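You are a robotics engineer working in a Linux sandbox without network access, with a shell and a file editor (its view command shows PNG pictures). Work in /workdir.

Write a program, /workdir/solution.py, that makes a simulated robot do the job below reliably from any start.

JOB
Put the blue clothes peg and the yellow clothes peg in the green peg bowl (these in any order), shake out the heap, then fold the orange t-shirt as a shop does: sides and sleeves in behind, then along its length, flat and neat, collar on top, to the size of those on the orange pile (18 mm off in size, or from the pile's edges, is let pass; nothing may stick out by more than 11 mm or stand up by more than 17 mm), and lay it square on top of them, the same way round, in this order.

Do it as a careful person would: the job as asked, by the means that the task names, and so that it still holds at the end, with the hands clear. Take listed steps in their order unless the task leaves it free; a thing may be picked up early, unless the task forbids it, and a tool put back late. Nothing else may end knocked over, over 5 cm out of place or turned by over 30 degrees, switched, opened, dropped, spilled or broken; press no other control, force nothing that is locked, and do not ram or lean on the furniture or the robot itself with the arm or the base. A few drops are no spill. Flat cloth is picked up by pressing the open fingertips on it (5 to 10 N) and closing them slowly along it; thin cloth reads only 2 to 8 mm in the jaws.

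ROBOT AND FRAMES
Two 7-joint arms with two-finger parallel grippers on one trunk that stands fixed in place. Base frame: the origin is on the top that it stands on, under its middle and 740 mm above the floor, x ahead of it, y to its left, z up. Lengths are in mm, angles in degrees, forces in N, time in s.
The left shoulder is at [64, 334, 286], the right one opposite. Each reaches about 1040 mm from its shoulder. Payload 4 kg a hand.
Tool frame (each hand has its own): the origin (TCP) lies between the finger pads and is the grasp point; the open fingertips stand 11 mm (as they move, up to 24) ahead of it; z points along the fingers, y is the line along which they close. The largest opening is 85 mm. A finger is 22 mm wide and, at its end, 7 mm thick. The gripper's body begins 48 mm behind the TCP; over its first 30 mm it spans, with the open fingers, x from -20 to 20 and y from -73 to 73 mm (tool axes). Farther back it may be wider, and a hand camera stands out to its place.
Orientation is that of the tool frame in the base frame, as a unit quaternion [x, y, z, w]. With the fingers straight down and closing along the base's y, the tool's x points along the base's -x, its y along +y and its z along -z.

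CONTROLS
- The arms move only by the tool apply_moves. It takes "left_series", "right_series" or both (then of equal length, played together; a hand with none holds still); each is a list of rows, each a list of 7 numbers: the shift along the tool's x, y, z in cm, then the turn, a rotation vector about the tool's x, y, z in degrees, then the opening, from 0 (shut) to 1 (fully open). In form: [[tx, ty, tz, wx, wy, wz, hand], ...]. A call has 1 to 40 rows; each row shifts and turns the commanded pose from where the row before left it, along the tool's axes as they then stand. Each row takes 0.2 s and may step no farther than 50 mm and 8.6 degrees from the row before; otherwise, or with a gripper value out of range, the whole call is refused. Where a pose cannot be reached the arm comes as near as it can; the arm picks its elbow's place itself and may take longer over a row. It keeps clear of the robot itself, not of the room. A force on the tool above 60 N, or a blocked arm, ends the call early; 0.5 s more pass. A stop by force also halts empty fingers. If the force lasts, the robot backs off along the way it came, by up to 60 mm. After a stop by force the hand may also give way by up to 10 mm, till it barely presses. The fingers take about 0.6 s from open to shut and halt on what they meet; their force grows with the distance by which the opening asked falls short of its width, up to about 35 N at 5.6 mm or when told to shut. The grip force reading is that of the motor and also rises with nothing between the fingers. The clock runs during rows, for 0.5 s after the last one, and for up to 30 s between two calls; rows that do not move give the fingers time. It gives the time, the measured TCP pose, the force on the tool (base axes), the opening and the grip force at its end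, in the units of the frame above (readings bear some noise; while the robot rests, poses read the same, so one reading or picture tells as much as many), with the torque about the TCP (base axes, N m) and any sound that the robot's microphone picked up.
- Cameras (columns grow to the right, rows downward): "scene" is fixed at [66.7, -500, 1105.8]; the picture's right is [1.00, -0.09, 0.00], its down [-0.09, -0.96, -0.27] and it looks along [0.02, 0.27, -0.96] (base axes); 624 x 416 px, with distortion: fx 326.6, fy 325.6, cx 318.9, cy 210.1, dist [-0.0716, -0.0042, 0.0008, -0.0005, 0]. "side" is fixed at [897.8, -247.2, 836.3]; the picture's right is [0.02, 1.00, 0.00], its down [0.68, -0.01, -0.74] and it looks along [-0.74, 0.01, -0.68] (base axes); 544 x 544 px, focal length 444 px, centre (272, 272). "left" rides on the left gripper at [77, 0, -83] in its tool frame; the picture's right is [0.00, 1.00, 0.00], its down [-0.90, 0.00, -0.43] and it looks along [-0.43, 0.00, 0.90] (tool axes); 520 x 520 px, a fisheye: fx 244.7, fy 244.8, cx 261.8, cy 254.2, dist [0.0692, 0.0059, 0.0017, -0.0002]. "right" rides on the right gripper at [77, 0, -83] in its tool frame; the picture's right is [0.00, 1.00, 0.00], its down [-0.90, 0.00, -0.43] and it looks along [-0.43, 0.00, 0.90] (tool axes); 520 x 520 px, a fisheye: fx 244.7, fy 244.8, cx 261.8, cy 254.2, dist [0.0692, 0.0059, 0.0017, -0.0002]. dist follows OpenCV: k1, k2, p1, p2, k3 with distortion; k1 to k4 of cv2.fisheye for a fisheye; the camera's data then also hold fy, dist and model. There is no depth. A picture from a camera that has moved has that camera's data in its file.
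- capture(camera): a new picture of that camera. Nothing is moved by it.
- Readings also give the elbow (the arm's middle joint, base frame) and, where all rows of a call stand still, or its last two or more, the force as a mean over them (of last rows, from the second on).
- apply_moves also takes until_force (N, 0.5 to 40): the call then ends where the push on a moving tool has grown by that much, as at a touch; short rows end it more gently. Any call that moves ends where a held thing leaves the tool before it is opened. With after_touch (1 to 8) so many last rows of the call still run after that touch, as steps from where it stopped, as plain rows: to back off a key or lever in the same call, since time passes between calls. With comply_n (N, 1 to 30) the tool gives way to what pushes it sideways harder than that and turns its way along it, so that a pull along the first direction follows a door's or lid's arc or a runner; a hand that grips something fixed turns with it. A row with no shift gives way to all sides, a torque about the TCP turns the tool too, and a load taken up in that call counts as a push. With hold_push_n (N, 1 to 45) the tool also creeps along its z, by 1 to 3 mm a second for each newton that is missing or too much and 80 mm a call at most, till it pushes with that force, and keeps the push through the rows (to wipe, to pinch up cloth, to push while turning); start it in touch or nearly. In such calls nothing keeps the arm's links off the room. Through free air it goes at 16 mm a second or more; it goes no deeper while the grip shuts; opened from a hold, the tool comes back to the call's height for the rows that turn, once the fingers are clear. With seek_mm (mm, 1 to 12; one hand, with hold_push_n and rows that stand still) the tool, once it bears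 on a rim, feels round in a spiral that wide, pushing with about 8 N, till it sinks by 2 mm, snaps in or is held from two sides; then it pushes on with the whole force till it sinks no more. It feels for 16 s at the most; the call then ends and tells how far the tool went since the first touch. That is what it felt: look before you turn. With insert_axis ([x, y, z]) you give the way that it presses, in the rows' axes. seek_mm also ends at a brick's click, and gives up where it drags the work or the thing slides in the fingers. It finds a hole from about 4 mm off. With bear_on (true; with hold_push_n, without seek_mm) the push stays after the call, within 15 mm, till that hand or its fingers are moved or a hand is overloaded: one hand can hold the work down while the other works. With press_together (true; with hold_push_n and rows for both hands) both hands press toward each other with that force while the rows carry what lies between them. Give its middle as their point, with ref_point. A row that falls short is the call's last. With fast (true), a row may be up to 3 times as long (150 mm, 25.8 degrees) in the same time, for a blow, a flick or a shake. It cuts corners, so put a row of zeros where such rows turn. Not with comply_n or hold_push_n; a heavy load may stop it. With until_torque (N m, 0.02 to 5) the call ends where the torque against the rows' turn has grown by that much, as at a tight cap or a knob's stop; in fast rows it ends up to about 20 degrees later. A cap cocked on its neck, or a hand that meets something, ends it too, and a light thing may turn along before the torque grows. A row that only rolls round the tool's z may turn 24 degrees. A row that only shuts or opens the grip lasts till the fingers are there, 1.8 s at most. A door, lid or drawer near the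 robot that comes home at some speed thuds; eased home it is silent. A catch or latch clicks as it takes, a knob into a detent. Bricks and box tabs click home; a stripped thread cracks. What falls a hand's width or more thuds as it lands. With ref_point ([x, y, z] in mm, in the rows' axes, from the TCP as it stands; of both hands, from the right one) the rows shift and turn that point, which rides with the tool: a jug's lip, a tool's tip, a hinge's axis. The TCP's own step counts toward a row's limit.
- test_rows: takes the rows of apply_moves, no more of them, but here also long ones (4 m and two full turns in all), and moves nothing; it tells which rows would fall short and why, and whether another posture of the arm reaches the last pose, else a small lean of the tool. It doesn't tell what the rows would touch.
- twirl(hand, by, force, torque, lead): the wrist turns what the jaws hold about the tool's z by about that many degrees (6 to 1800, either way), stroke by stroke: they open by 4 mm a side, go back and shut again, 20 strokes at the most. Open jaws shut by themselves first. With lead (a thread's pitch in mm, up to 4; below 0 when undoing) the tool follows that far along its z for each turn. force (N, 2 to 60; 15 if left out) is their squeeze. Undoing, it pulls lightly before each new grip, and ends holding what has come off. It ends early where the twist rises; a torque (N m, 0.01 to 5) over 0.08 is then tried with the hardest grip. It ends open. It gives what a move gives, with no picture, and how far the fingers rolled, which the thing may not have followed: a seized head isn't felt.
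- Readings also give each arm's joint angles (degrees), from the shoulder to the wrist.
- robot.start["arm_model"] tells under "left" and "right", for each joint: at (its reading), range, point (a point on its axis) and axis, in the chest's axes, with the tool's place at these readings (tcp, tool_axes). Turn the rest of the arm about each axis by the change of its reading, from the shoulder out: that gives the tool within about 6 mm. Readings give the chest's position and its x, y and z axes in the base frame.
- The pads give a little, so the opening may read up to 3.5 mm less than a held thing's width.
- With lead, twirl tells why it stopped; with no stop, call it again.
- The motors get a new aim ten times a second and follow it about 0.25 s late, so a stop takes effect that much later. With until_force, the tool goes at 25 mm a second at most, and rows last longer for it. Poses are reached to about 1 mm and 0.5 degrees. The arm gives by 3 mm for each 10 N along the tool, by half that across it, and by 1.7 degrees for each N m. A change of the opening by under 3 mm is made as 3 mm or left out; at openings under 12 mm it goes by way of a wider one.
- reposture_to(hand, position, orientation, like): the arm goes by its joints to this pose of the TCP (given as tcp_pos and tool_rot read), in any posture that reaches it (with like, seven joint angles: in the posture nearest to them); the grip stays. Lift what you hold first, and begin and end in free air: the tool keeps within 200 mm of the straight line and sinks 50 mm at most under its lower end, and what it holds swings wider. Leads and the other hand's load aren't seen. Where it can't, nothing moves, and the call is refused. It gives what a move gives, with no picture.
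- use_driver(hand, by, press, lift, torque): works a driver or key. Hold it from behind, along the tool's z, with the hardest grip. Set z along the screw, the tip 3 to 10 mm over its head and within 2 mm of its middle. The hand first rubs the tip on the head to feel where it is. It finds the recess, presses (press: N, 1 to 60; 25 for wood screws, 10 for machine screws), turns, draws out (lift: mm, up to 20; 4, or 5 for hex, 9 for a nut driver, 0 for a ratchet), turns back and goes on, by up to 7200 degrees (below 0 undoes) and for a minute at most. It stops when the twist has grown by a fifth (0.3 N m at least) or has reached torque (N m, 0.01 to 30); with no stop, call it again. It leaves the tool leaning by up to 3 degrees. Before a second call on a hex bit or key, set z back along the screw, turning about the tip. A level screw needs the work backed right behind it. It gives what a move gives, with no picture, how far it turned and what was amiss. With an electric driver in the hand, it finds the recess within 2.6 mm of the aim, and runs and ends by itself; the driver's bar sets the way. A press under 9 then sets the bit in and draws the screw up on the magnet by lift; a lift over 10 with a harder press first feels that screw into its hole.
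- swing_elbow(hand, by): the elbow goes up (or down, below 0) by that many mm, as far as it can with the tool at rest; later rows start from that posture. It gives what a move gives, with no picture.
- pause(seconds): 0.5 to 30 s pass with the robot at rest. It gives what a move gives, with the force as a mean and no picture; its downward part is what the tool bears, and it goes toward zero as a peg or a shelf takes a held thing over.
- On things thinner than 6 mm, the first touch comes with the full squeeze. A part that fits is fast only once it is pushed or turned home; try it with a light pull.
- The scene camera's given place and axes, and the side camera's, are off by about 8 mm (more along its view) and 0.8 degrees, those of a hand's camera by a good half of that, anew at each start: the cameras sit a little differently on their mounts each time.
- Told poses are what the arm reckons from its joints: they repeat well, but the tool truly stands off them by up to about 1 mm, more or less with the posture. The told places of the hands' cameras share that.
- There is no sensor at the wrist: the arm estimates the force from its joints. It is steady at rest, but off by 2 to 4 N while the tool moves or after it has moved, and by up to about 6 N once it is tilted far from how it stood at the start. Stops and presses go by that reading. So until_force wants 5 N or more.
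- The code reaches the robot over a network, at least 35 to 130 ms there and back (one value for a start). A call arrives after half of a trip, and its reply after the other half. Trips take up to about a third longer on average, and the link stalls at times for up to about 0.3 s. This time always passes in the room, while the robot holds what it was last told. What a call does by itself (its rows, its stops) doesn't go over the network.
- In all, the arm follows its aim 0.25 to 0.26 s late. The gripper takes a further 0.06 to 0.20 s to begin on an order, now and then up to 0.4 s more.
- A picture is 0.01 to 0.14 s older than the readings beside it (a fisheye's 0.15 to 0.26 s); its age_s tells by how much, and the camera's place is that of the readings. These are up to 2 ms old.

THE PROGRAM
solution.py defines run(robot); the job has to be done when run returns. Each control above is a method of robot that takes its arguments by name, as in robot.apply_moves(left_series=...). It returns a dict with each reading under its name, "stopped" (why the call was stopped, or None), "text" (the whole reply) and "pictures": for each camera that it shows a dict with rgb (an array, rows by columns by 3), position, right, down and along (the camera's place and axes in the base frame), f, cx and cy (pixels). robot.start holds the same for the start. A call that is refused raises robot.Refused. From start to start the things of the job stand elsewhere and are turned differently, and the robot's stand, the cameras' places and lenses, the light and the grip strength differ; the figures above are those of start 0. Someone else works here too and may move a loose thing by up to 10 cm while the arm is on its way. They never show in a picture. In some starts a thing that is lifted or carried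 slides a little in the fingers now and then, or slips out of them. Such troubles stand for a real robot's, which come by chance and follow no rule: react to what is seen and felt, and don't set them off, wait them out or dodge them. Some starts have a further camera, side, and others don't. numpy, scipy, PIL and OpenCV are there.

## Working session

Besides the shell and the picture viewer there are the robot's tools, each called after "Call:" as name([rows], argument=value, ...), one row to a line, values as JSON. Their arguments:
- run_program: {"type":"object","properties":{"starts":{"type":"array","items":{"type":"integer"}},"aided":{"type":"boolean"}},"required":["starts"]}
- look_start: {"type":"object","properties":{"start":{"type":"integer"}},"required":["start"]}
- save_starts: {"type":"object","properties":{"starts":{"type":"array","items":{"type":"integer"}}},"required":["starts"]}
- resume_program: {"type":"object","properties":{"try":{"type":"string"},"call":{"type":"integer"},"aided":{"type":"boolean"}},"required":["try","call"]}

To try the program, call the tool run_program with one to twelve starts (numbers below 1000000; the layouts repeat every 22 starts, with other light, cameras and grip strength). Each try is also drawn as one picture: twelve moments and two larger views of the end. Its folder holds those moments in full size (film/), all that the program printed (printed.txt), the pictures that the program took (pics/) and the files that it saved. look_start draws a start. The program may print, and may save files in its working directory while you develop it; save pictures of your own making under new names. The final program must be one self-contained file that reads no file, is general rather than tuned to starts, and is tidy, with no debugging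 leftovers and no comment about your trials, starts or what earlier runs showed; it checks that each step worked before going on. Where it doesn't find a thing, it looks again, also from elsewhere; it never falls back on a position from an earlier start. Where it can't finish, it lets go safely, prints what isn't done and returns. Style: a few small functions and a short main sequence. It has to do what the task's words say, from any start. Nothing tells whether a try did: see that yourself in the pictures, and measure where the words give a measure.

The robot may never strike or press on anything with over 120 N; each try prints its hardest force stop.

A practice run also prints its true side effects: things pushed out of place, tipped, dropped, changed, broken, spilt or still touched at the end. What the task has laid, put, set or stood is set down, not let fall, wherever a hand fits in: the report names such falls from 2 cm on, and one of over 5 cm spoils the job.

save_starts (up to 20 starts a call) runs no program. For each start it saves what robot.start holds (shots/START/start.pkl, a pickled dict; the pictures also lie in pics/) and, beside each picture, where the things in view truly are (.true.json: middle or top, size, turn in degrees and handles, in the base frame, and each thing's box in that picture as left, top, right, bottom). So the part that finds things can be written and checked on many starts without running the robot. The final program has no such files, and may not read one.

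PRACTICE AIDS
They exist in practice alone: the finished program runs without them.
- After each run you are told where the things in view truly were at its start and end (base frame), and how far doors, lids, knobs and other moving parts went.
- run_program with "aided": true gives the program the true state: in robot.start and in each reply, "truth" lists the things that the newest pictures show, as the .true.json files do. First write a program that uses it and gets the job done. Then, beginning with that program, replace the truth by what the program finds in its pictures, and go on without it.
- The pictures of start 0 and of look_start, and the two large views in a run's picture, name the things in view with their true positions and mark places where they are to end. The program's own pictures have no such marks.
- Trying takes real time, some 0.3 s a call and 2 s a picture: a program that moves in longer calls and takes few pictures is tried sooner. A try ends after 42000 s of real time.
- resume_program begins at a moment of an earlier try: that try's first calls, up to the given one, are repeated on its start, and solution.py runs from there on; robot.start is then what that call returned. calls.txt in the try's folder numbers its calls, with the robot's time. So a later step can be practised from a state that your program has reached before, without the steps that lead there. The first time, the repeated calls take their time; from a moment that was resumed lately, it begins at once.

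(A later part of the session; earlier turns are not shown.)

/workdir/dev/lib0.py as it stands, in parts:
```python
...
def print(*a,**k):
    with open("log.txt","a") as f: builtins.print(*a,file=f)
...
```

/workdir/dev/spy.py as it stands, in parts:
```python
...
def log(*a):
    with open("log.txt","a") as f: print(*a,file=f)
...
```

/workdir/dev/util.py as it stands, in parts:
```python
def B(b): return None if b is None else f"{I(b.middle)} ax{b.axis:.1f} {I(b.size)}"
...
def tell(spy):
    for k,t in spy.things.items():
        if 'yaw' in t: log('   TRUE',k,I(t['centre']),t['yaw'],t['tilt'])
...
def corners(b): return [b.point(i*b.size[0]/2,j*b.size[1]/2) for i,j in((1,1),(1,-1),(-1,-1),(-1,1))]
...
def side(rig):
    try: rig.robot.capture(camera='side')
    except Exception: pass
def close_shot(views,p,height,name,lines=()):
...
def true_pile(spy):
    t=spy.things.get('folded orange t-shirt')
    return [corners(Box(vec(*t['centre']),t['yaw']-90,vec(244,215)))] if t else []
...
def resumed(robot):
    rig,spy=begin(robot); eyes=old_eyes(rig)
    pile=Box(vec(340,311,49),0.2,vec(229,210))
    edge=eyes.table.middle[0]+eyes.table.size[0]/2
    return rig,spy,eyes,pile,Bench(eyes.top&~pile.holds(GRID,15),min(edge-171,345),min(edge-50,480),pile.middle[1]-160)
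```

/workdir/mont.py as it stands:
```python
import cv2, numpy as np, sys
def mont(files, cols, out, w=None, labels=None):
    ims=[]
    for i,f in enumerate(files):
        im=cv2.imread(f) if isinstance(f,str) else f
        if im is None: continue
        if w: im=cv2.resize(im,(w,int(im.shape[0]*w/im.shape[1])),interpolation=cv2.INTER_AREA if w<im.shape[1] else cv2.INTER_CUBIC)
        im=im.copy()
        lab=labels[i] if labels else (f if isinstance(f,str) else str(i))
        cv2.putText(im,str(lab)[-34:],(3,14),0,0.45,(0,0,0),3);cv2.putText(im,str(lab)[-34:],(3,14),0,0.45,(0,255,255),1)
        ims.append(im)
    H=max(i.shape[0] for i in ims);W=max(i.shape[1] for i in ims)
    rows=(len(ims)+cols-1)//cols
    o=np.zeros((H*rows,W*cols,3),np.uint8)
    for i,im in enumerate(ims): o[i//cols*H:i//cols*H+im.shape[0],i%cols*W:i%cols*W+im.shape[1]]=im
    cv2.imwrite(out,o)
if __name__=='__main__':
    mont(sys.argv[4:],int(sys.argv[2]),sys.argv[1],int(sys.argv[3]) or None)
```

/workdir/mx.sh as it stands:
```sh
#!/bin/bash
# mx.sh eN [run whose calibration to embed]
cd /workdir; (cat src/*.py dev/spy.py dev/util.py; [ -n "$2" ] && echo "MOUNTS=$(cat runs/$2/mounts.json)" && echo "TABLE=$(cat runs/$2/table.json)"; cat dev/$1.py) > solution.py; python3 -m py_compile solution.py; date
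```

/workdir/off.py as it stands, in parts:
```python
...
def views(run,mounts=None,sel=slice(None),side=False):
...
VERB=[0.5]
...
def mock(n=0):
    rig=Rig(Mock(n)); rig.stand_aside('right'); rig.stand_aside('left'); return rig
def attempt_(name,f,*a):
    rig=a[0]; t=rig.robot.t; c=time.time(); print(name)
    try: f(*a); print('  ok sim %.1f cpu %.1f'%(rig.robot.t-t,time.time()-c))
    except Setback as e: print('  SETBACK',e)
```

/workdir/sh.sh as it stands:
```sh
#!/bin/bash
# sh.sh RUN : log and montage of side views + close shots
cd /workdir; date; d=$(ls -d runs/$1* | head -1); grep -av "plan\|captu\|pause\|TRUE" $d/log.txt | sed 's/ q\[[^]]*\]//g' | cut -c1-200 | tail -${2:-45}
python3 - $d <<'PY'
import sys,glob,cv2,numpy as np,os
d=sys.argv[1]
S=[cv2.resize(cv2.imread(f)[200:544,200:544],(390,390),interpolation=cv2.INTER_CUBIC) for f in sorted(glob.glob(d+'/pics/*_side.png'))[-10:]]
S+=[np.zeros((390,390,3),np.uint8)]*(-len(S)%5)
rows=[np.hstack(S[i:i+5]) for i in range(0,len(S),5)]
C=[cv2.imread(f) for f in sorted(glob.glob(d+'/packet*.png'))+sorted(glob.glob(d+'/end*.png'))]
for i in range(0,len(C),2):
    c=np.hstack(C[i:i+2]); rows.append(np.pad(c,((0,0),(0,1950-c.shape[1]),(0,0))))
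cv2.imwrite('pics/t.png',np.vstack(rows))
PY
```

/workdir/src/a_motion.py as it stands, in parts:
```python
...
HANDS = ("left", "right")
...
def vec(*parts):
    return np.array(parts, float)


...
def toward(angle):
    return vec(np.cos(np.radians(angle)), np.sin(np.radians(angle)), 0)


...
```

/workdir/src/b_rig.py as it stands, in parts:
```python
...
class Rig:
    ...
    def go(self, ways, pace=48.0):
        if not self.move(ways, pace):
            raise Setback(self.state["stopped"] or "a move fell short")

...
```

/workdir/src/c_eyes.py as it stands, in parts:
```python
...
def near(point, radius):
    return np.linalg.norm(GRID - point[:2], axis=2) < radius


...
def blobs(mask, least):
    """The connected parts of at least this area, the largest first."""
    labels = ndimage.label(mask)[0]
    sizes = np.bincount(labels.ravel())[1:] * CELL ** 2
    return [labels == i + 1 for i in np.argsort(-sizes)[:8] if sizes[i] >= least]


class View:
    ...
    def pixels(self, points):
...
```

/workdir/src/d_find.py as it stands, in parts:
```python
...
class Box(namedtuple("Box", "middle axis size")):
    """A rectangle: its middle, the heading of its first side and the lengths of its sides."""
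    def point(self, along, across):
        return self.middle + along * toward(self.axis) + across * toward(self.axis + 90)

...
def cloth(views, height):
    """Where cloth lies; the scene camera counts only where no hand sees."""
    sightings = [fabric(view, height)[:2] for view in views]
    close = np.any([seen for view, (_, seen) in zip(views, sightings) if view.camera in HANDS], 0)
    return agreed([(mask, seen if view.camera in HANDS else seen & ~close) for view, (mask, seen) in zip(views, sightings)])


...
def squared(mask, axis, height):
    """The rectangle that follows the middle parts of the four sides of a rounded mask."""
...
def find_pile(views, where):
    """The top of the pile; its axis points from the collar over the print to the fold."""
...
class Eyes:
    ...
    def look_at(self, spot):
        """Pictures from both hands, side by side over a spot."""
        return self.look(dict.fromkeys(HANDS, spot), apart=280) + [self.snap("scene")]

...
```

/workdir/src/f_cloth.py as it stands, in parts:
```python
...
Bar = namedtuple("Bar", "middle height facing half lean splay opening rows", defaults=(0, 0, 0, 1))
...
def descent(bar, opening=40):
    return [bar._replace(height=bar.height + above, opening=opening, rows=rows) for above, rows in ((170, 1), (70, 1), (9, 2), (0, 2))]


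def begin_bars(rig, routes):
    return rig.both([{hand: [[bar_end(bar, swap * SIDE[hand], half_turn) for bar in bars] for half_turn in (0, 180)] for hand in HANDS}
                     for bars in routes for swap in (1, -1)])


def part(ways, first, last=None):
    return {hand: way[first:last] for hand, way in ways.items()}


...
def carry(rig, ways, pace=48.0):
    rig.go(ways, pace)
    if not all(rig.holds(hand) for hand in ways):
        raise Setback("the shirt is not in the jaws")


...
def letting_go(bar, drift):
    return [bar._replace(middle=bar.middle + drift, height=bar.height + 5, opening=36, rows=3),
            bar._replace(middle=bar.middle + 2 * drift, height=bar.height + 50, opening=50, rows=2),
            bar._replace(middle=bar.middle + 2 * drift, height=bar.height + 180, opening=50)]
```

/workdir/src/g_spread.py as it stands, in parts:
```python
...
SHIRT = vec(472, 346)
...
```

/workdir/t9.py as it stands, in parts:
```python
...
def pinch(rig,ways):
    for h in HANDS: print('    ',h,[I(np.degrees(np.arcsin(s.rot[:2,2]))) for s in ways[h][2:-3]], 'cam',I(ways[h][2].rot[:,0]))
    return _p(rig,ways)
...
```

View /workdir/pics/t.png

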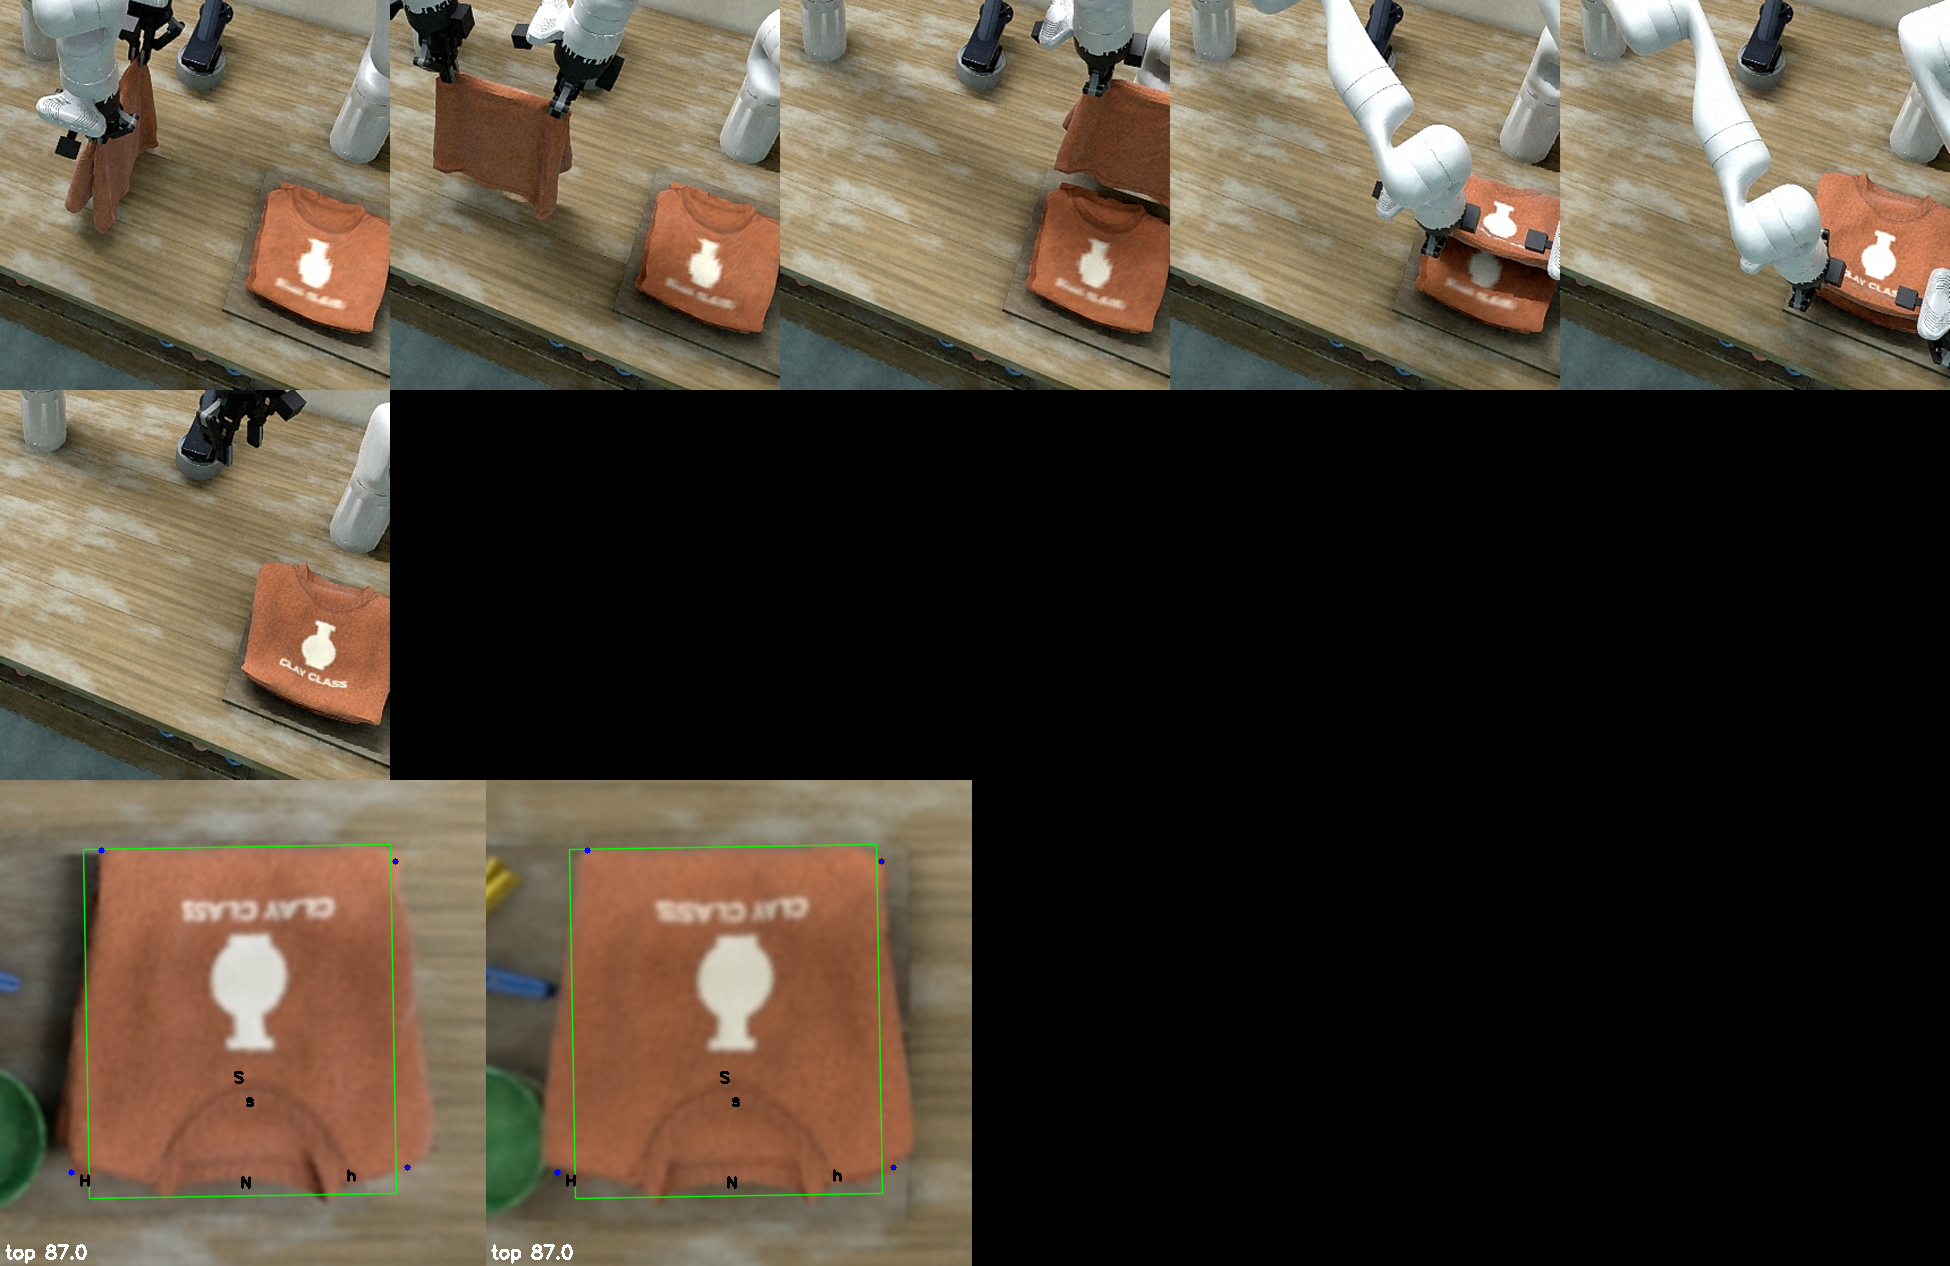

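```bash
cd /workdir && cat > dev/e22.py <<'EOF'
def fold_length(rig, strip):
    ahead=toward(strip.axis+180)
    grip=Bar(strip.point(4,0),0,strip.axis+180,74,0,10)
    route=[grip._replace(middle=grip.middle+a*ahead,height=z,splay=s) for a,z,s in ((0,90,30),(-50,245,30),(-35,245,30),(-20,215,30),(135,77,30),(182,37,12),(200,20,10))]
    ways=pinch(rig,begin_bars(rig,[descent(grip,50)+route+letting_go(route[-1],8*ahead)]))
    stepwise(rig,ways,[0,7],48)
    rig.go(part(ways,-3))
def lay2(rig,packet,pile):
    grip=Bar(packet.point(-packet.size[0]/2+20,0),0,packet.axis,78,-7,10)
    def over(along,height,lean): return Bar(pile.point(along,0),pile.middle[2]+height,pile.axis,grip.half,lean,10)
    ahead=toward(packet.axis)
    route=[grip._replace(middle=grip.middle+20*ahead,height=90),grip._replace(middle=grip.middle+40*ahead,height=260),
           Bar(grip.middle+vec(30,0,0),290,(grip.facing+pile.axis)/2,grip.half,0,10),Bar(grip.middle+vec(70,0,0),300,pile.axis,grip.half,0,10),
           over(115,240,0),over(112,200,0),over(-20,120,5),over(-80,50,15),over(-96,25,18)]
    ways=pinch(rig,begin_bars(rig,[descent(grip._replace(height=3),60)+route+letting_go(route[-1],-8*toward(pile.axis))]))
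    stepwise(rig,ways,[0,1,2,4,5,7,9],40)
    rig.go(part(ways,-3))
@guarded
def run(robot):
    rig,spy,eyes,pile,bench=resumed(robot)
    strip=Box(vec(335,-57,0),-90.4,vec(488,212))
    fold_length(rig,strip)
    V=eyes.look_at((335,50)); m=blobs(cloth(V,14)&bench.free,0)[0]; packet=squared(m,90,0); log('PACKET',B(packet)); close_shot(V,packet.middle,14,'packet',[corners(packet)]); side(rig)
    lay2(rig,packet,pile)
    V=eyes.look_at(pile.middle); find_pile(V,near(pile.middle,250)); close_shot(V,pile.middle,68,'end',true_pile(spy)); tell(spy); side(rig)
EOF
cat > t10.py <<'EOF'
from off import *
import sys
VERB[0]=.6
def stepwise(rig,ways,cuts,pace): carry(rig,part(ways,cuts[0],cuts[-1]),pace)
exec(open(f'dev/{sys.argv[1]}.py').read().split('@guarded')[0])
for cx,px_,ax in ((335,340,0),):
    attempt_(f'fold {cx}',fold_length,mock(),Box(vec(cx,-55,0),-90,vec(488,212)))
    attempt_(f'lay {cx} {px_}',lay2,mock(),Box(vec(cx,40,0),90,vec(244,212)),Box(vec(px_,311,48),ax,vec(230,205)))
EOF
./py t10.py e22;  ./mx.sh e22 040_start4
```

```text
fold 335
   left room 0.55 at leg 8.50 miss 0 alone 0.55 q[48, 24, -22, 140, 67, 27, 48] p[254, 100, 80] z[29, 0, -96]
  ok sim 19.7 cpu 1.0
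lay 335 340
  ok sim 24.1 cpu 1.7
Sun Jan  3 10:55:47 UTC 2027
```

Call:
resume_program(try="044_start4", call=252, aided=true)

```text
start 4: the program ran to its end; ended at 575 s after 47 calls; force stops 0; side effects: pile board was pushed out of place; picture: runs/048_start4/film.png
truly, at the start (base frame, mm): blue clothes peg middle [375.0, 100.0, 20.0], turned 78.0 degrees; green peg bowl middle [255.0, 100.0, 32.0], turned 90.0 degrees; yellow clothes peg middle [438.0, 124.0, 20.0], turned -43.0 degrees; orange t-shirt middle [84.0, -629.0, 35.0], its own corners (two of the hem, then the upper outer ends) [[162.0, -648.0, 2.0], [83.0, -653.0, 2.0], [85.0, -528.0, 1.0], [130.0, -711.0, 3.0]], the middle of its top edge [1.0, -562.0, 2.0], 18% lying open; folded orange t-shirt middle [340.0, -92.0, 43.0], turned 91.0 degrees; folded orange t-shirt middle [335.0, -98.0, 22.0], turned 89.0 degrees; shirt board middle [335.0, -25.0, 6.0], turned 90.0 degrees
truly, at the end (base frame, mm): blue clothes peg middle [376.0, 505.0, 20.0], turned 78.0 degrees; green peg bowl middle [256.0, 505.0, 32.0], turned 90.0 degrees; yellow clothes peg middle [439.0, 528.0, 20.0], turned -43.0 degrees; orange t-shirt middle [350.0, 286.0, 63.0], its own corners (two of the hem, then the upper outer ends) [[235.0, 262.0, 65.0], [431.0, 155.0, 2.0], [318.0, 435.0, 18.0], [344.0, 281.0, 54.0]], the middle of its top edge [209.0, 306.0, 43.0], 35% lying open; folded orange t-shirt middle [340.0, 313.0, 43.0], turned 91.0 degrees; folded orange t-shirt middle [335.0, 306.0, 22.0], turned 88.0 degrees; shirt board middle [335.0, 380.0, 6.0], turned 90.0 degrees
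```

```bash
cd /workdir && ./sh.sh 048 44
```

```text
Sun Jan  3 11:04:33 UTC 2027
5 [503|15] apply   L[257,-61,29] o50.6 F[0,-1,2] R[412,-61,30] o50.6 F[-2,0,0]
      T [[388,181,2],[275,176,2],[364,-198,8],[289,-200,1]] neck [336,-294,2] open 0.57 top 22.0 C[[445,-275],[445,182],[226,180],[230,-276]]
6 [504|23] apply   L[258,-61,27] o50.9 F[-1,0,3] R[413,-61,27] o50.6 F[-1,0,2]
      T [[388,181,2],[275,176,2],[364,-197,8],[289,-200,1]] neck [336,-294,2] open 0.57 top 22.0 C[[445,-275],[445,182],[226,180],[230,-276]]
7 [505|38] apply   L[258,-61,25] o50.9 F[-1,2,7] R[413,-61,26] o50.6 F[-1,1,5]
8 [507|72] apply   L[258,-62,29] o6.7 F[-1,1,10] R[414,-60,30] o7.0 F[-1,3,8]
      T [[386,160,2],[272,154,2],[363,-183,8],[288,-184,1]] neck [333,-275,2] open 0.52 top 30.0 C[[443,-258],[442,163],[224,158],[224,-252]]
9 [511|134] apply   L[260,140,41] o6.4 F[1,-1,1] R[415,137,40] o6.7 F[-2,0,2]
      T [[376,-63,5],[254,-41,4],[352,14,17],[347,-3,5]] neck [331,-74,2] open 0.28 top 38.0 C[[444,140],[236,145],[214,-50],[451,-61]]
11 [514|151] apply   L[259,156,220] o49.6 F[-3,0,-1] R[413,155,221] o50.6 F[0,0,0]
      T [[376,-63,5],[255,-41,4],[352,13,17],[347,-3,5]] neck [331,-74,2] open 0.29 top 38.0 C[[439,151],[233,154],[214,-51],[451,-61]]
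12 [516|153] apply   R[278,-140,402] o50.6 F[0,1,-1]
13 [524|158] repos   L[277,220,400] o49.6 F[0,1,1]
14 [525|159] apply   L[277,219,400] o49.6 F[-2,0,2]
PACKET [335, 44, 0] ax88.2 [234, 224]
20 [530|168] apply   R[413,-59,191] o61.1 F[-1,-1,0]
21 [536|172] repos   L[251,-53,191] o49.6 F[0,-1,2]
22 [538|173] apply   L[250,-53,192] o60.8 F[1,1,-2]
23 [539|174] apply   L[250,-53,92] o60.8 F[-3,1,1] R[413,-58,91] o61.1 F[-1,1,-1]
24 [540|180] apply   L[250,-53,31] o60.8 F[-2,2,0] R[412,-58,31] o61.1 F[-1,0,1]
      T [[376,-64,5],[254,-42,1],[352,13,17],[347,-3,5]] neck [331,-75,2] open 0.3 top 35.0 C[[439,150],[232,154],[213,-53],[451,-61]]
25 [541|188] apply   L[250,-54,26] o60.8 F[-1,1,3] R[412,-58,28] o61.1 F[-1,0,1]
      T [[376,-64,5],[255,-43,1],[352,13,17],[347,-3,5]] neck [331,-75,2] open 0.29 top 33.0 C[[438,149],[232,154],[213,-54],[450,-61]]
26 [542|197] apply   L[250,-53,25] o60.8 F[-1,2,4] R[412,-57,25] o61.1 F[-2,1,2]
      T [[376,-64,5],[255,-44,1],[352,13,17],[347,-3,5]] neck [331,-76,2] open 0.29 top 33.0 C[[438,149],[232,154],[213,-54],[450,-61]]
27 [544|236] apply   L[250,-55,29] o4.5 F[-2,2,8] R[414,-57,31] o5.1 F[0,2,6]
      T [[383,-63,7],[262,-55,1],[352,2,17],[347,-13,5]] neck [333,-73,13] open 0.26 top 37.0 C[[438,-65],[444,127],[230,137],[232,-64]]
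28 [546|263] apply   L[249,-32,110] o3.5 F[-3,2,0] R[414,-39,109] o4.5 F[-1,1,1]
      T [[381,-40,85],[257,-56,4],[349,0,29],[350,-16,24]] neck [331,-51,89] open 0.25 top 115.0 C[[445,-40],[446,127],[231,139],[228,-42]]
30 [549|293] apply   L[252,-13,284] o3.5 F[-2,-1,-1] R[415,-20,284] o4.5 F[-1,2,1]
      T [[383,-24,259],[456,-70,4],[230,-54,124],[353,-30,167]] neck [333,-33,263] open 0.16 top 289.0 C[[456,-70],[445,54],[184,-18],[192,-46]]
32 [553|337] apply   L[401,29,324] o3.5 F[-1,-1,0] R[403,-136,323] o3.8 F[-1,2,1]
      T [[394,-103,300],[377,-171,22],[362,54,164],[384,-69,204]] neck [383,-53,305] open 0.13 top 332.0 C[[464,-163],[398,96],[376,91],[375,-169]]
34 [556|375] apply   L[457,392,316] o3.5 F[-2,2,1] R[454,227,314] o3.8 F[0,2,0]
      T [[443,259,290],[453,150,21],[401,432,160],[429,287,191]] neck [437,312,297] open 0.13 top 326.0 C[[523,205],[446,442],[396,439],[453,150]]
36 [559|414] apply   L[323,395,192] o3.5 F[-1,0,1] R[322,230,193] o3.8 F[0,2,0]
      T [[305,254,158],[431,155,3],[314,427,27],[348,279,63]] neck [303,314,174] open 0.24 top 200.0 C[[483,189],[425,410],[308,433],[312,192]]
38 [561|440] apply   L[251,393,97] o3.5 F[1,1,2] R[253,228,98] o3.8 F[1,1,0]
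      T [[238,256,66],[431,155,2],[318,435,18],[344,281,54]] neck [228,311,83] open 0.32 top 111.0 C[[408,422],[296,473],[241,201],[448,155]]
40 [564|467] apply   L[235,392,274] o50.6 F[0,1,2] R[233,230,272] o50.6 F[-2,0,0]
      T [[235,262,65],[431,155,2],[318,435,18],[344,281,54]] neck [209,306,43] open 0.35 top 107.0 C[[408,422],[241,437],[219,199],[448,155]]
41 [569|470] apply   R[302,104,401] o50.6 F[0,1,1]
42 [572|472] apply   L[282,427,401] o50.6 F[0,-1,1]
   > find_pile None
```

View /workdir/pics/t.png

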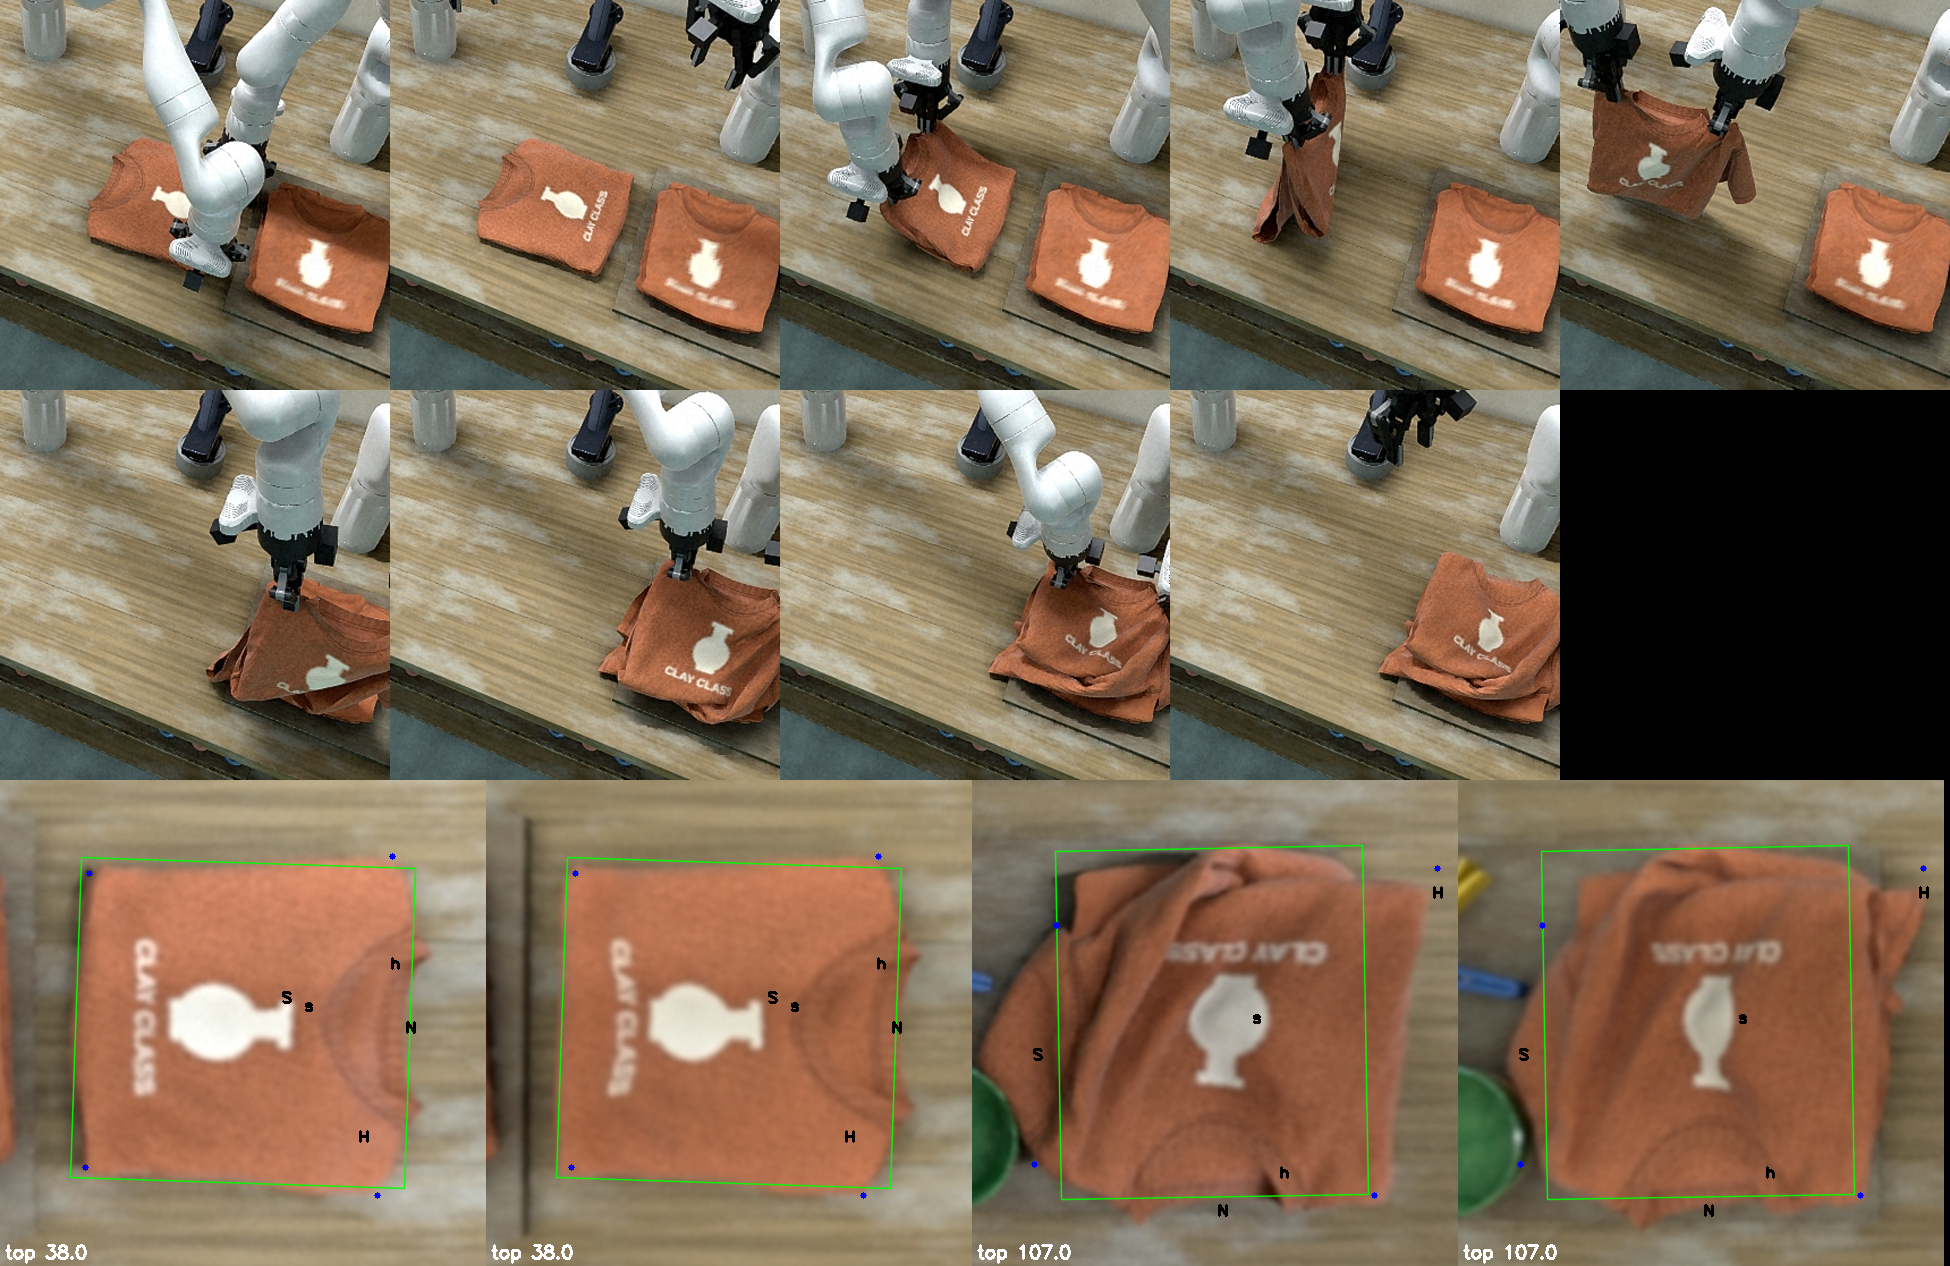

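```bash
cd /workdir && cat > dev/e21.py <<'EOF'
def lay(rig, strip, pile, half=84, s0=10, s1=10, lean=20, narrow=0, opening=50, land=-112):
    grip = Bar(strip.point(4, 0), 0, strip.axis + 180, half, 0, s0)
    n=half-narrow
    def over(along, height, lean, half=n, s=s1):
        return Bar(pile.point(along, 0), pile.middle[2] + height, pile.axis, half, lean, s)
    route = [grip._replace(height=90), grip._replace(height=260, splay=s1, half=n),
             Bar(grip.middle + vec(30, -20, 0), 290, (grip.facing + pile.axis) / 2, n, 0, s1),
             Bar(grip.middle + vec(30, 0, 0), 300, pile.axis, n, 20, s1),
             over(land, 255, lean), over(land, 222, lean), over(39, 87, 22, (half+n)/2), over(86, 40, 20, half, s0), over(104, 20, 20, half, s0)]
    ways = pinch(rig, begin_bars(rig, [descent(grip, opening) + route + letting_go(route[-1], 8 * toward(pile.axis))]))
    stepwise(rig,ways,[0,5,7,9],48)
    rig.go(part(ways, -3))
@guarded
def run(robot):
    rig,spy,eyes,pile,bench=resumed(robot)
    strip=Box(vec(335,-57,0),-90.4,vec(488,212))
    lay(rig,strip,pile,*ARGS)
    V=eyes.look_at(pile.middle); find_pile(V,near(pile.middle,250)); close_shot(V,pile.middle,68,'end',true_pile(spy)); tell(spy); side(rig)
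EOF
sed -i "s/^    for h in HANDS: print.*//" t9.py; ./py t9.py e21 "[(74,12,20,30,16),(74,14,16,30,22)]"; ./mx.sh e21 040_start4; echo "ARGS=(74,12,20,30,18)" >> solution.py
```

```text
lay 335 340 (74, 12, 20, 30, 16)
  ok sim 23.3 cpu 1.0
lay 309 325 (74, 12, 20, 30, 16)
  ok sim 23.3 cpu 1.0
lay 335 340 (74, 14, 16, 30, 22)
   left room 0.08 at leg 5.50 miss 0 alone 1.97 q[59, 12, -7, 97, 14, 60, -48] p[300, -48, 298] z[25, -11, -96]
   right room 0.08 at leg 5.50 miss 0 alone 2.48 q[24, 23, -4, 82, -11, 86, -49] p[400, -90, 298] z[-25, 11, -96]
  ok sim 22.6 cpu 2.2
lay 309 325 (74, 14, 16, 30, 22)
   left room 0.07 at leg 5.50 miss 0 alone 1.91 q[56, 11, -14, 99, 16, 60, -53] p[274, -47, 298] z[25, -11, -96]
   right room 0.07 at leg 5.50 miss 0 alone 2.64 q[25, 20, -3, 87, -12, 84, -50] p[374, -91, 298] z[-25, 11, -96]
  ok sim 22.6 cpu 2.1
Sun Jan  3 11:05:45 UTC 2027
```

Call:
resume_program(try="044_start4", call=252, aided=true)

```text
start 4: the program ran to its end; ended at 529 s after 21 calls; force stops 0; side effects: pile board was pushed out of place; picture: runs/049_start4/film.png
truly, at the start (base frame, mm): blue clothes peg middle [375.0, 100.0, 20.0], turned 78.0 degrees; green peg bowl middle [255.0, 100.0, 32.0], turned 90.0 degrees; yellow clothes peg middle [438.0, 124.0, 20.0], turned -43.0 degrees; orange t-shirt middle [84.0, -629.0, 35.0], its own corners (two of the hem, then the upper outer ends) [[162.0, -648.0, 2.0], [83.0, -653.0, 2.0], [85.0, -528.0, 1.0], [130.0, -711.0, 3.0]], the middle of its top edge [1.0, -562.0, 2.0], 18% lying open; folded orange t-shirt middle [340.0, -92.0, 43.0], turned 91.0 degrees; folded orange t-shirt middle [335.0, -98.0, 22.0], turned 89.0 degrees; shirt board middle [335.0, -25.0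, 6.0], turned 90.0 degrees
truly, at the end (base frame, mm): blue clothes peg middle [376.0, 505.0, 20.0], turned 78.0 degrees; green peg bowl middle [256.0, 505.0, 32.0], turned 90.0 degrees; yellow clothes peg middle [439.0, 528.0, 20.0], turned -43.0 degrees; orange t-shirt middle [349.0, 311.0, 66.0], its own corners (two of the hem, then the upper outer ends) [[229.0, 236.0, 57.0], [234.0, 383.0, 66.0], [316.0, 300.0, 70.0], [291.0, 310.0, 71.0]], the middle of its top edge [232.0, 322.0, 58.0], 30% lying open; folded orange t-shirt middle [341.0, 313.0, 43.0], turned 91.0 degrees; folded orange t-shirt middle [335.0, 306.0, 22.0], turned 88.0 degrees; shirt board middle [335.0, 380.0, 6.0], turned 90.0 degrees
```

```bash
cd /workdir && cat > sh.sh <<'EOF'
#!/bin/bash
# sh.sh RUN : log and montage of side views + close shots
cd /workdir; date; d=$(ls -d runs/$1* | head -1); grep -a " T \|find_pile\|Error\|Setb\|SHIRT" $d/log.txt | cut -c7-200 | tail -${2:-6}
python3 - $d <<'PY'
import sys,glob,cv2,numpy as np,os
d=sys.argv[1]
S=[cv2.resize(cv2.imread(f)[270:544,330:544],(380,486),interpolation=cv2.INTER_CUBIC) for f in sorted(glob.glob(d+'/pics/*_side.png'))]
C=[cv2.imread(f) for f in sorted(glob.glob(d+'/end*.png'))]
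cv2.imwrite('pics/t.png',np.hstack(S[:1]+S[-1:]+C))
PY
EOF
./sh.sh 049
```

```text
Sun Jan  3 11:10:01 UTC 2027
T [[386,162,2],[268,154,2],[360,-179,8],[286,-181,1]] neck [326,-272,2] open 0.52 top 32.0 C[[436,-259],[442,164],[219,156],[221,-247]]
T [[214,250,69],[211,369,77],[232,294,159],[245,306,130]] neck [191,318,83] open 0.1 top 320.0 C[[249,394],[168,426],[142,229],[251,214]]
T [[208,241,30],[205,381,46],[277,302,75],[254,314,72]] neck [202,327,35] open 0.24 top 161.0 C[[384,219],[381,402],[205,427],[196,207]]
T [[229,236,58],[234,382,67],[316,299,70],[291,310,71]] neck [232,321,58] open 0.29 top 92.0 C[[450,207],[449,410],[255,439],[241,196]]
T [[229,236,57],[234,383,66],[316,300,70],[291,310,71]] neck [232,322,58] open 0.3 top 87.0 C[[464,411],[255,440],[241,197],[455,208]]
ind_pile [346, 313, 73] ax-2.3 [236, 232]
```

View /workdir/pics/t.png

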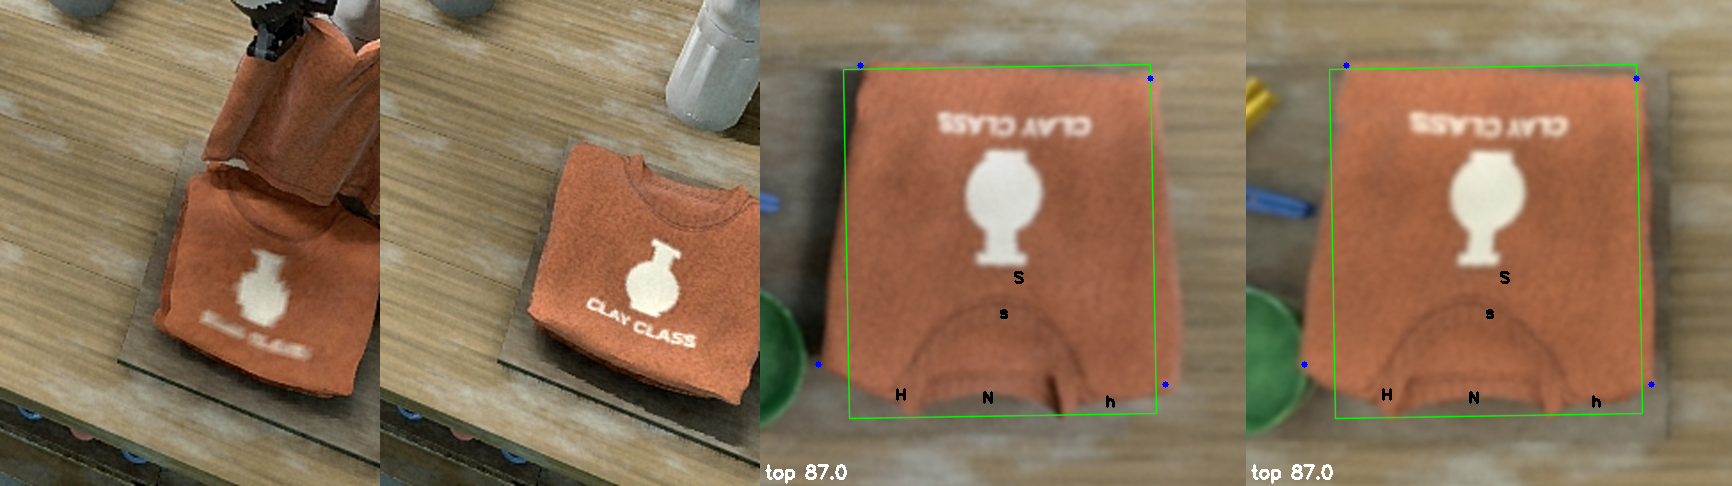

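```bash
cd /workdir && ./py t9.py e21 "[(55,18,24,30,0),(48,20,28,30,0)]"; ./mx.sh e21 040_start4; echo "ARGS=(55,18,26,30,0)" >> solution.py
```

```text
lay 335 340 (55, 18, 24, 30, 0)
  ok sim 22.6 cpu 1.6
lay 309 325 (55, 18, 24, 30, 0)
  ok sim 22.6 cpu 1.6
lay 335 340 (48, 20, 28, 30, 0)
   left room 0.50 at leg 1.00 miss 0 alone 2.37 q[64, 33, -12, 113, 46, 38, -111] p[280, -58, 90] z[34, -1, -94]
   right room 0.50 at leg 1.00 miss 0 alone 2.86 q[31, 42, -1, 91, -11, 64, -26] p[390, -60, 90] z[-34, 1, -94]
  ok sim 22.6 cpu 2.4
lay 309 325 (48, 20, 28, 30, 0)
   left room 0.50 at leg 1.00 miss 0 alone 1.53 q[75, 32, -2, 114, 38, 35, -108] p[254, -58, 90] z[34, -1, -94]
   right room 0.50 at leg 1.00 miss 0 alone 2.86 q[30, 40, -4, 96, -10, 61, -29] p[364, -60, 90] z[-34, 1, -94]
  ok sim 22.6 cpu 2.3
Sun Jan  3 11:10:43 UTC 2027
```

Call:
resume_program(try="044_start4", call=252, aided=true)

```text
start 4: the program ran to its end; ended at 533 s after 23 calls; force stops 0; side effects: pile board was pushed out of place; picture: runs/050_start4/film.png
truly, at the start (base frame, mm): blue clothes peg middle [375.0, 100.0, 20.0], turned 78.0 degrees; green peg bowl middle [255.0, 100.0, 32.0], turned 90.0 degrees; yellow clothes peg middle [438.0, 124.0, 20.0], turned -43.0 degrees; orange t-shirt middle [84.0, -629.0, 35.0], its own corners (two of the hem, then the upper outer ends) [[162.0, -648.0, 2.0], [83.0, -653.0, 2.0], [85.0, -528.0, 1.0], [130.0, -711.0, 3.0]], the middle of its top edge [1.0, -562.0, 2.0], 18% lying open; folded orange t-shirt middle [340.0, -92.0, 43.0], turned 91.0 degrees; folded orange t-shirt middle [335.0, -98.0, 22.0], turned 89.0 degrees; shirt board middle [335.0, -25.0, 6.0], turned 90.0 degrees
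truly, at the end (base frame, mm): blue clothes peg middle [376.0, 505.0, 20.0], turned 78.0 degrees; green peg bowl middle [256.0, 505.0, 32.0], turned 90.0 degrees; yellow clothes peg middle [439.0, 528.0, 20.0], turned -43.0 degrees; orange t-shirt middle [347.0, 308.0, 67.0], its own corners (two of the hem, then the upper outer ends) [[234.0, 229.0, 62.0], [248.0, 355.0, 69.0], [307.0, 300.0, 67.0], [283.0, 301.0, 61.0]], the middle of its top edge [232.0, 316.0, 55.0], 29% lying open; folded orange t-shirt middle [341.0, 313.0, 43.0], turned 91.0 degrees; folded orange t-shirt middle [335.0, 306.0, 22.0], turned 88.0 degrees; shirt board middle [335.0, 380.0, 6.0], turned 90.0 degrees
```

```bash
cd /workdir && ./sh.sh 050; grep -a " o[0-9]\.[0-9] " runs/050*/log.txt | cut -c1-170
```

```text
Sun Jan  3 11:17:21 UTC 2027
T [[387,163,2],[272,155,2],[364,-182,7],[289,-184,1]] neck [335,-277,2] open 0.52 top 32.0 C[[444,-258],[443,165],[223,157],[225,-255]]
T [[206,248,67],[224,362,78],[224,302,160],[233,307,135]] neck [204,320,83] open 0.1 top 323.0 C[[249,398],[156,412],[158,222],[236,207]]
T [[214,235,40],[231,359,55],[273,300,70],[254,305,63]] neck [211,320,32] open 0.23 top 158.0 C[[386,212],[387,410],[201,418],[198,206]]
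T [[234,229,63],[248,355,69],[307,300,67],[283,301,62]] neck [231,316,56] open 0.28 top 92.0 C[[449,208],[455,408],[249,430],[243,197]]
T [[234,229,62],[248,355,69],[307,300,67],[283,301,61]] neck [232,316,55] open 0.29 top 92.0 C[[450,205],[460,410],[248,429],[243,197]]
ind_pile [344, 309, 73] ax-1.2 [235, 224]
8 [503|91] apply   L[274,-61,30] o8.0 F[-1,0,6] q[90,42,25,115,3,20,-75] R[398,-61,30] o9.0 F[-2,0,10] q[30,48,-2,93,-10,54,-25]
9 [511|255] apply   L[238,375,322] o6.7 F[0,1,0] q[-8,7,23,106,-9,100,116] R[241,245,318] o6.7 F[-2,1,0] q[56,34,4,69,-42,76,-139]
11 [514|302] apply   L[388,377,156] o6.7 F[0,2,1] q[-9,36,22,99,-25,81,126] R[386,246,155] o6.7 F[-2,1,1] q[48,52,5,63,-41,67,-123]
13 [515|323] apply   L[451,375,91] o6.7 F[-2,0,2] q[-4,45,20,92,-25,73,121] R[452,249,92] o6.7 F[-1,0,0] q[46,66,8,41,-36,77,-127]
```

View /workdir/pics/t.png

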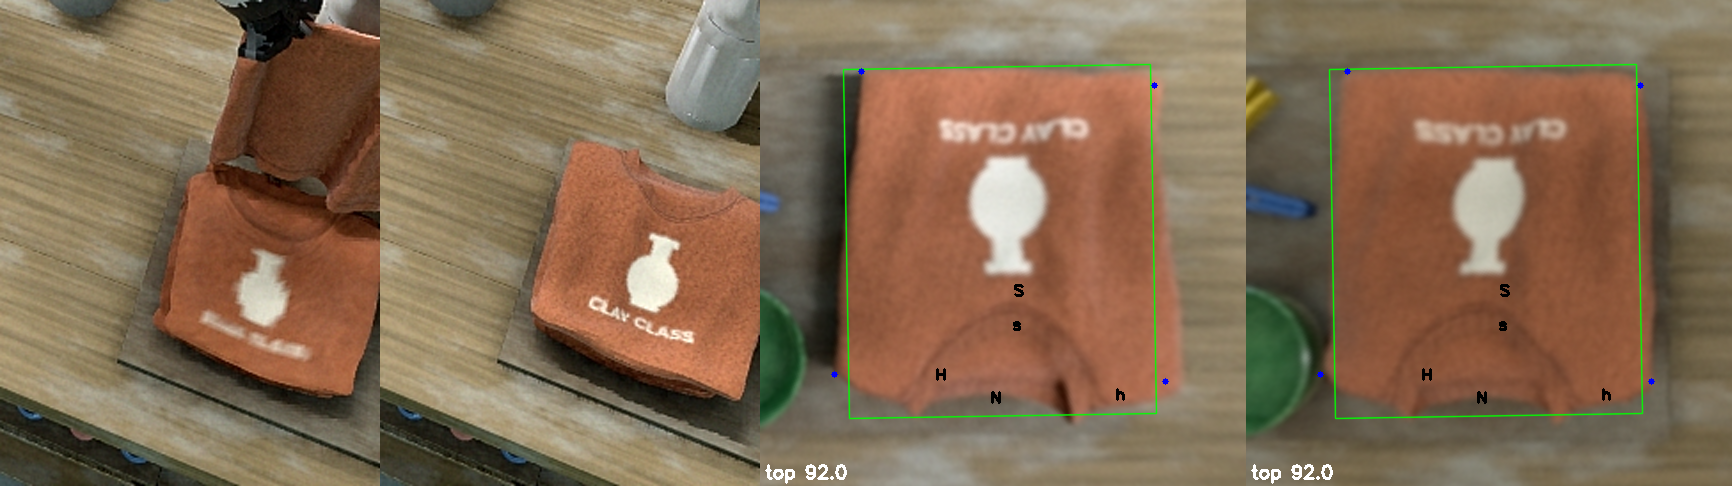

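```bash
cd /workdir && cat > hm.py <<'EOF'
from off import *
import sys
def hmap(V,p,zs=np.arange(50,106,1.5)):
    g=np.stack(np.meshgrid(np.arange(150,-150,-1.5)+p[0],np.arange(150,-150,-1.5)+p[1],indexing='ij'),-1); C=[]
    G=lambda a,s:cv2.GaussianBlur(a,(0,0),s)
    for z in zs:
        A=[]
        for v in V:
            c,r=v.pixels(np.dstack([g,np.full(g.shape[:2],z)])); a=np.log(cv2.remap(v.rgb,c,r,cv2.INTER_CUBIC).sum(2).clip(1)); a=G(a,.8)-G(a,3); A.append(a/np.sqrt(G(a*a,3)))
        C.append(G(A[0]*A[1],6))
    C=np.array(C); return zs[C.argmax(0)],C.max(0),g
ims=[]
for r in sys.argv[1:]:
    d=os.path.basename(glob.glob(f'runs/{r}*')[0]); V=[v for v in views(d) if v.camera in HANDS]
    V=V[-3:-1] if r=='045' else V[-2:]
    h,c,g=hmap(V,(340,311)); im=cv2.applyColorMap(((h-60)/35*255).clip(0,255).astype(np.uint8),cv2.COLORMAP_JET); im[c<.25]//=4
    im=cv2.resize(im,None,fx=2.3,fy=2.3)
    for i in range(30,180,20):
        for j in range(40,170,20): cv2.putText(im,f'{h[i,j]:.0f}',(int(j*2.3)-9,int(i*2.3)+4),0,.42,(0,0,0),1)
    ims.append(im); k=(np.abs(g-(345,311))<(105,95)).all(2); print(r,np.percentile(h[k&(c>.25)],[10,50,75,90,98]),np.median(c[k]))
cv2.imwrite('pics/t.png',np.hstack(ims))
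EOF
./py hm.py 045 047 049 050
```

```text
045 [71.  77.  80.  84.5 90.5] 0.5346903
047 [68.  77.  78.5 80.  83. ] 0.57782745
049 [69.5 77.  80.  84.5 86. ] 0.5734916
050 [69.5 78.5 83.  87.5 90.5] 0.5138302
```

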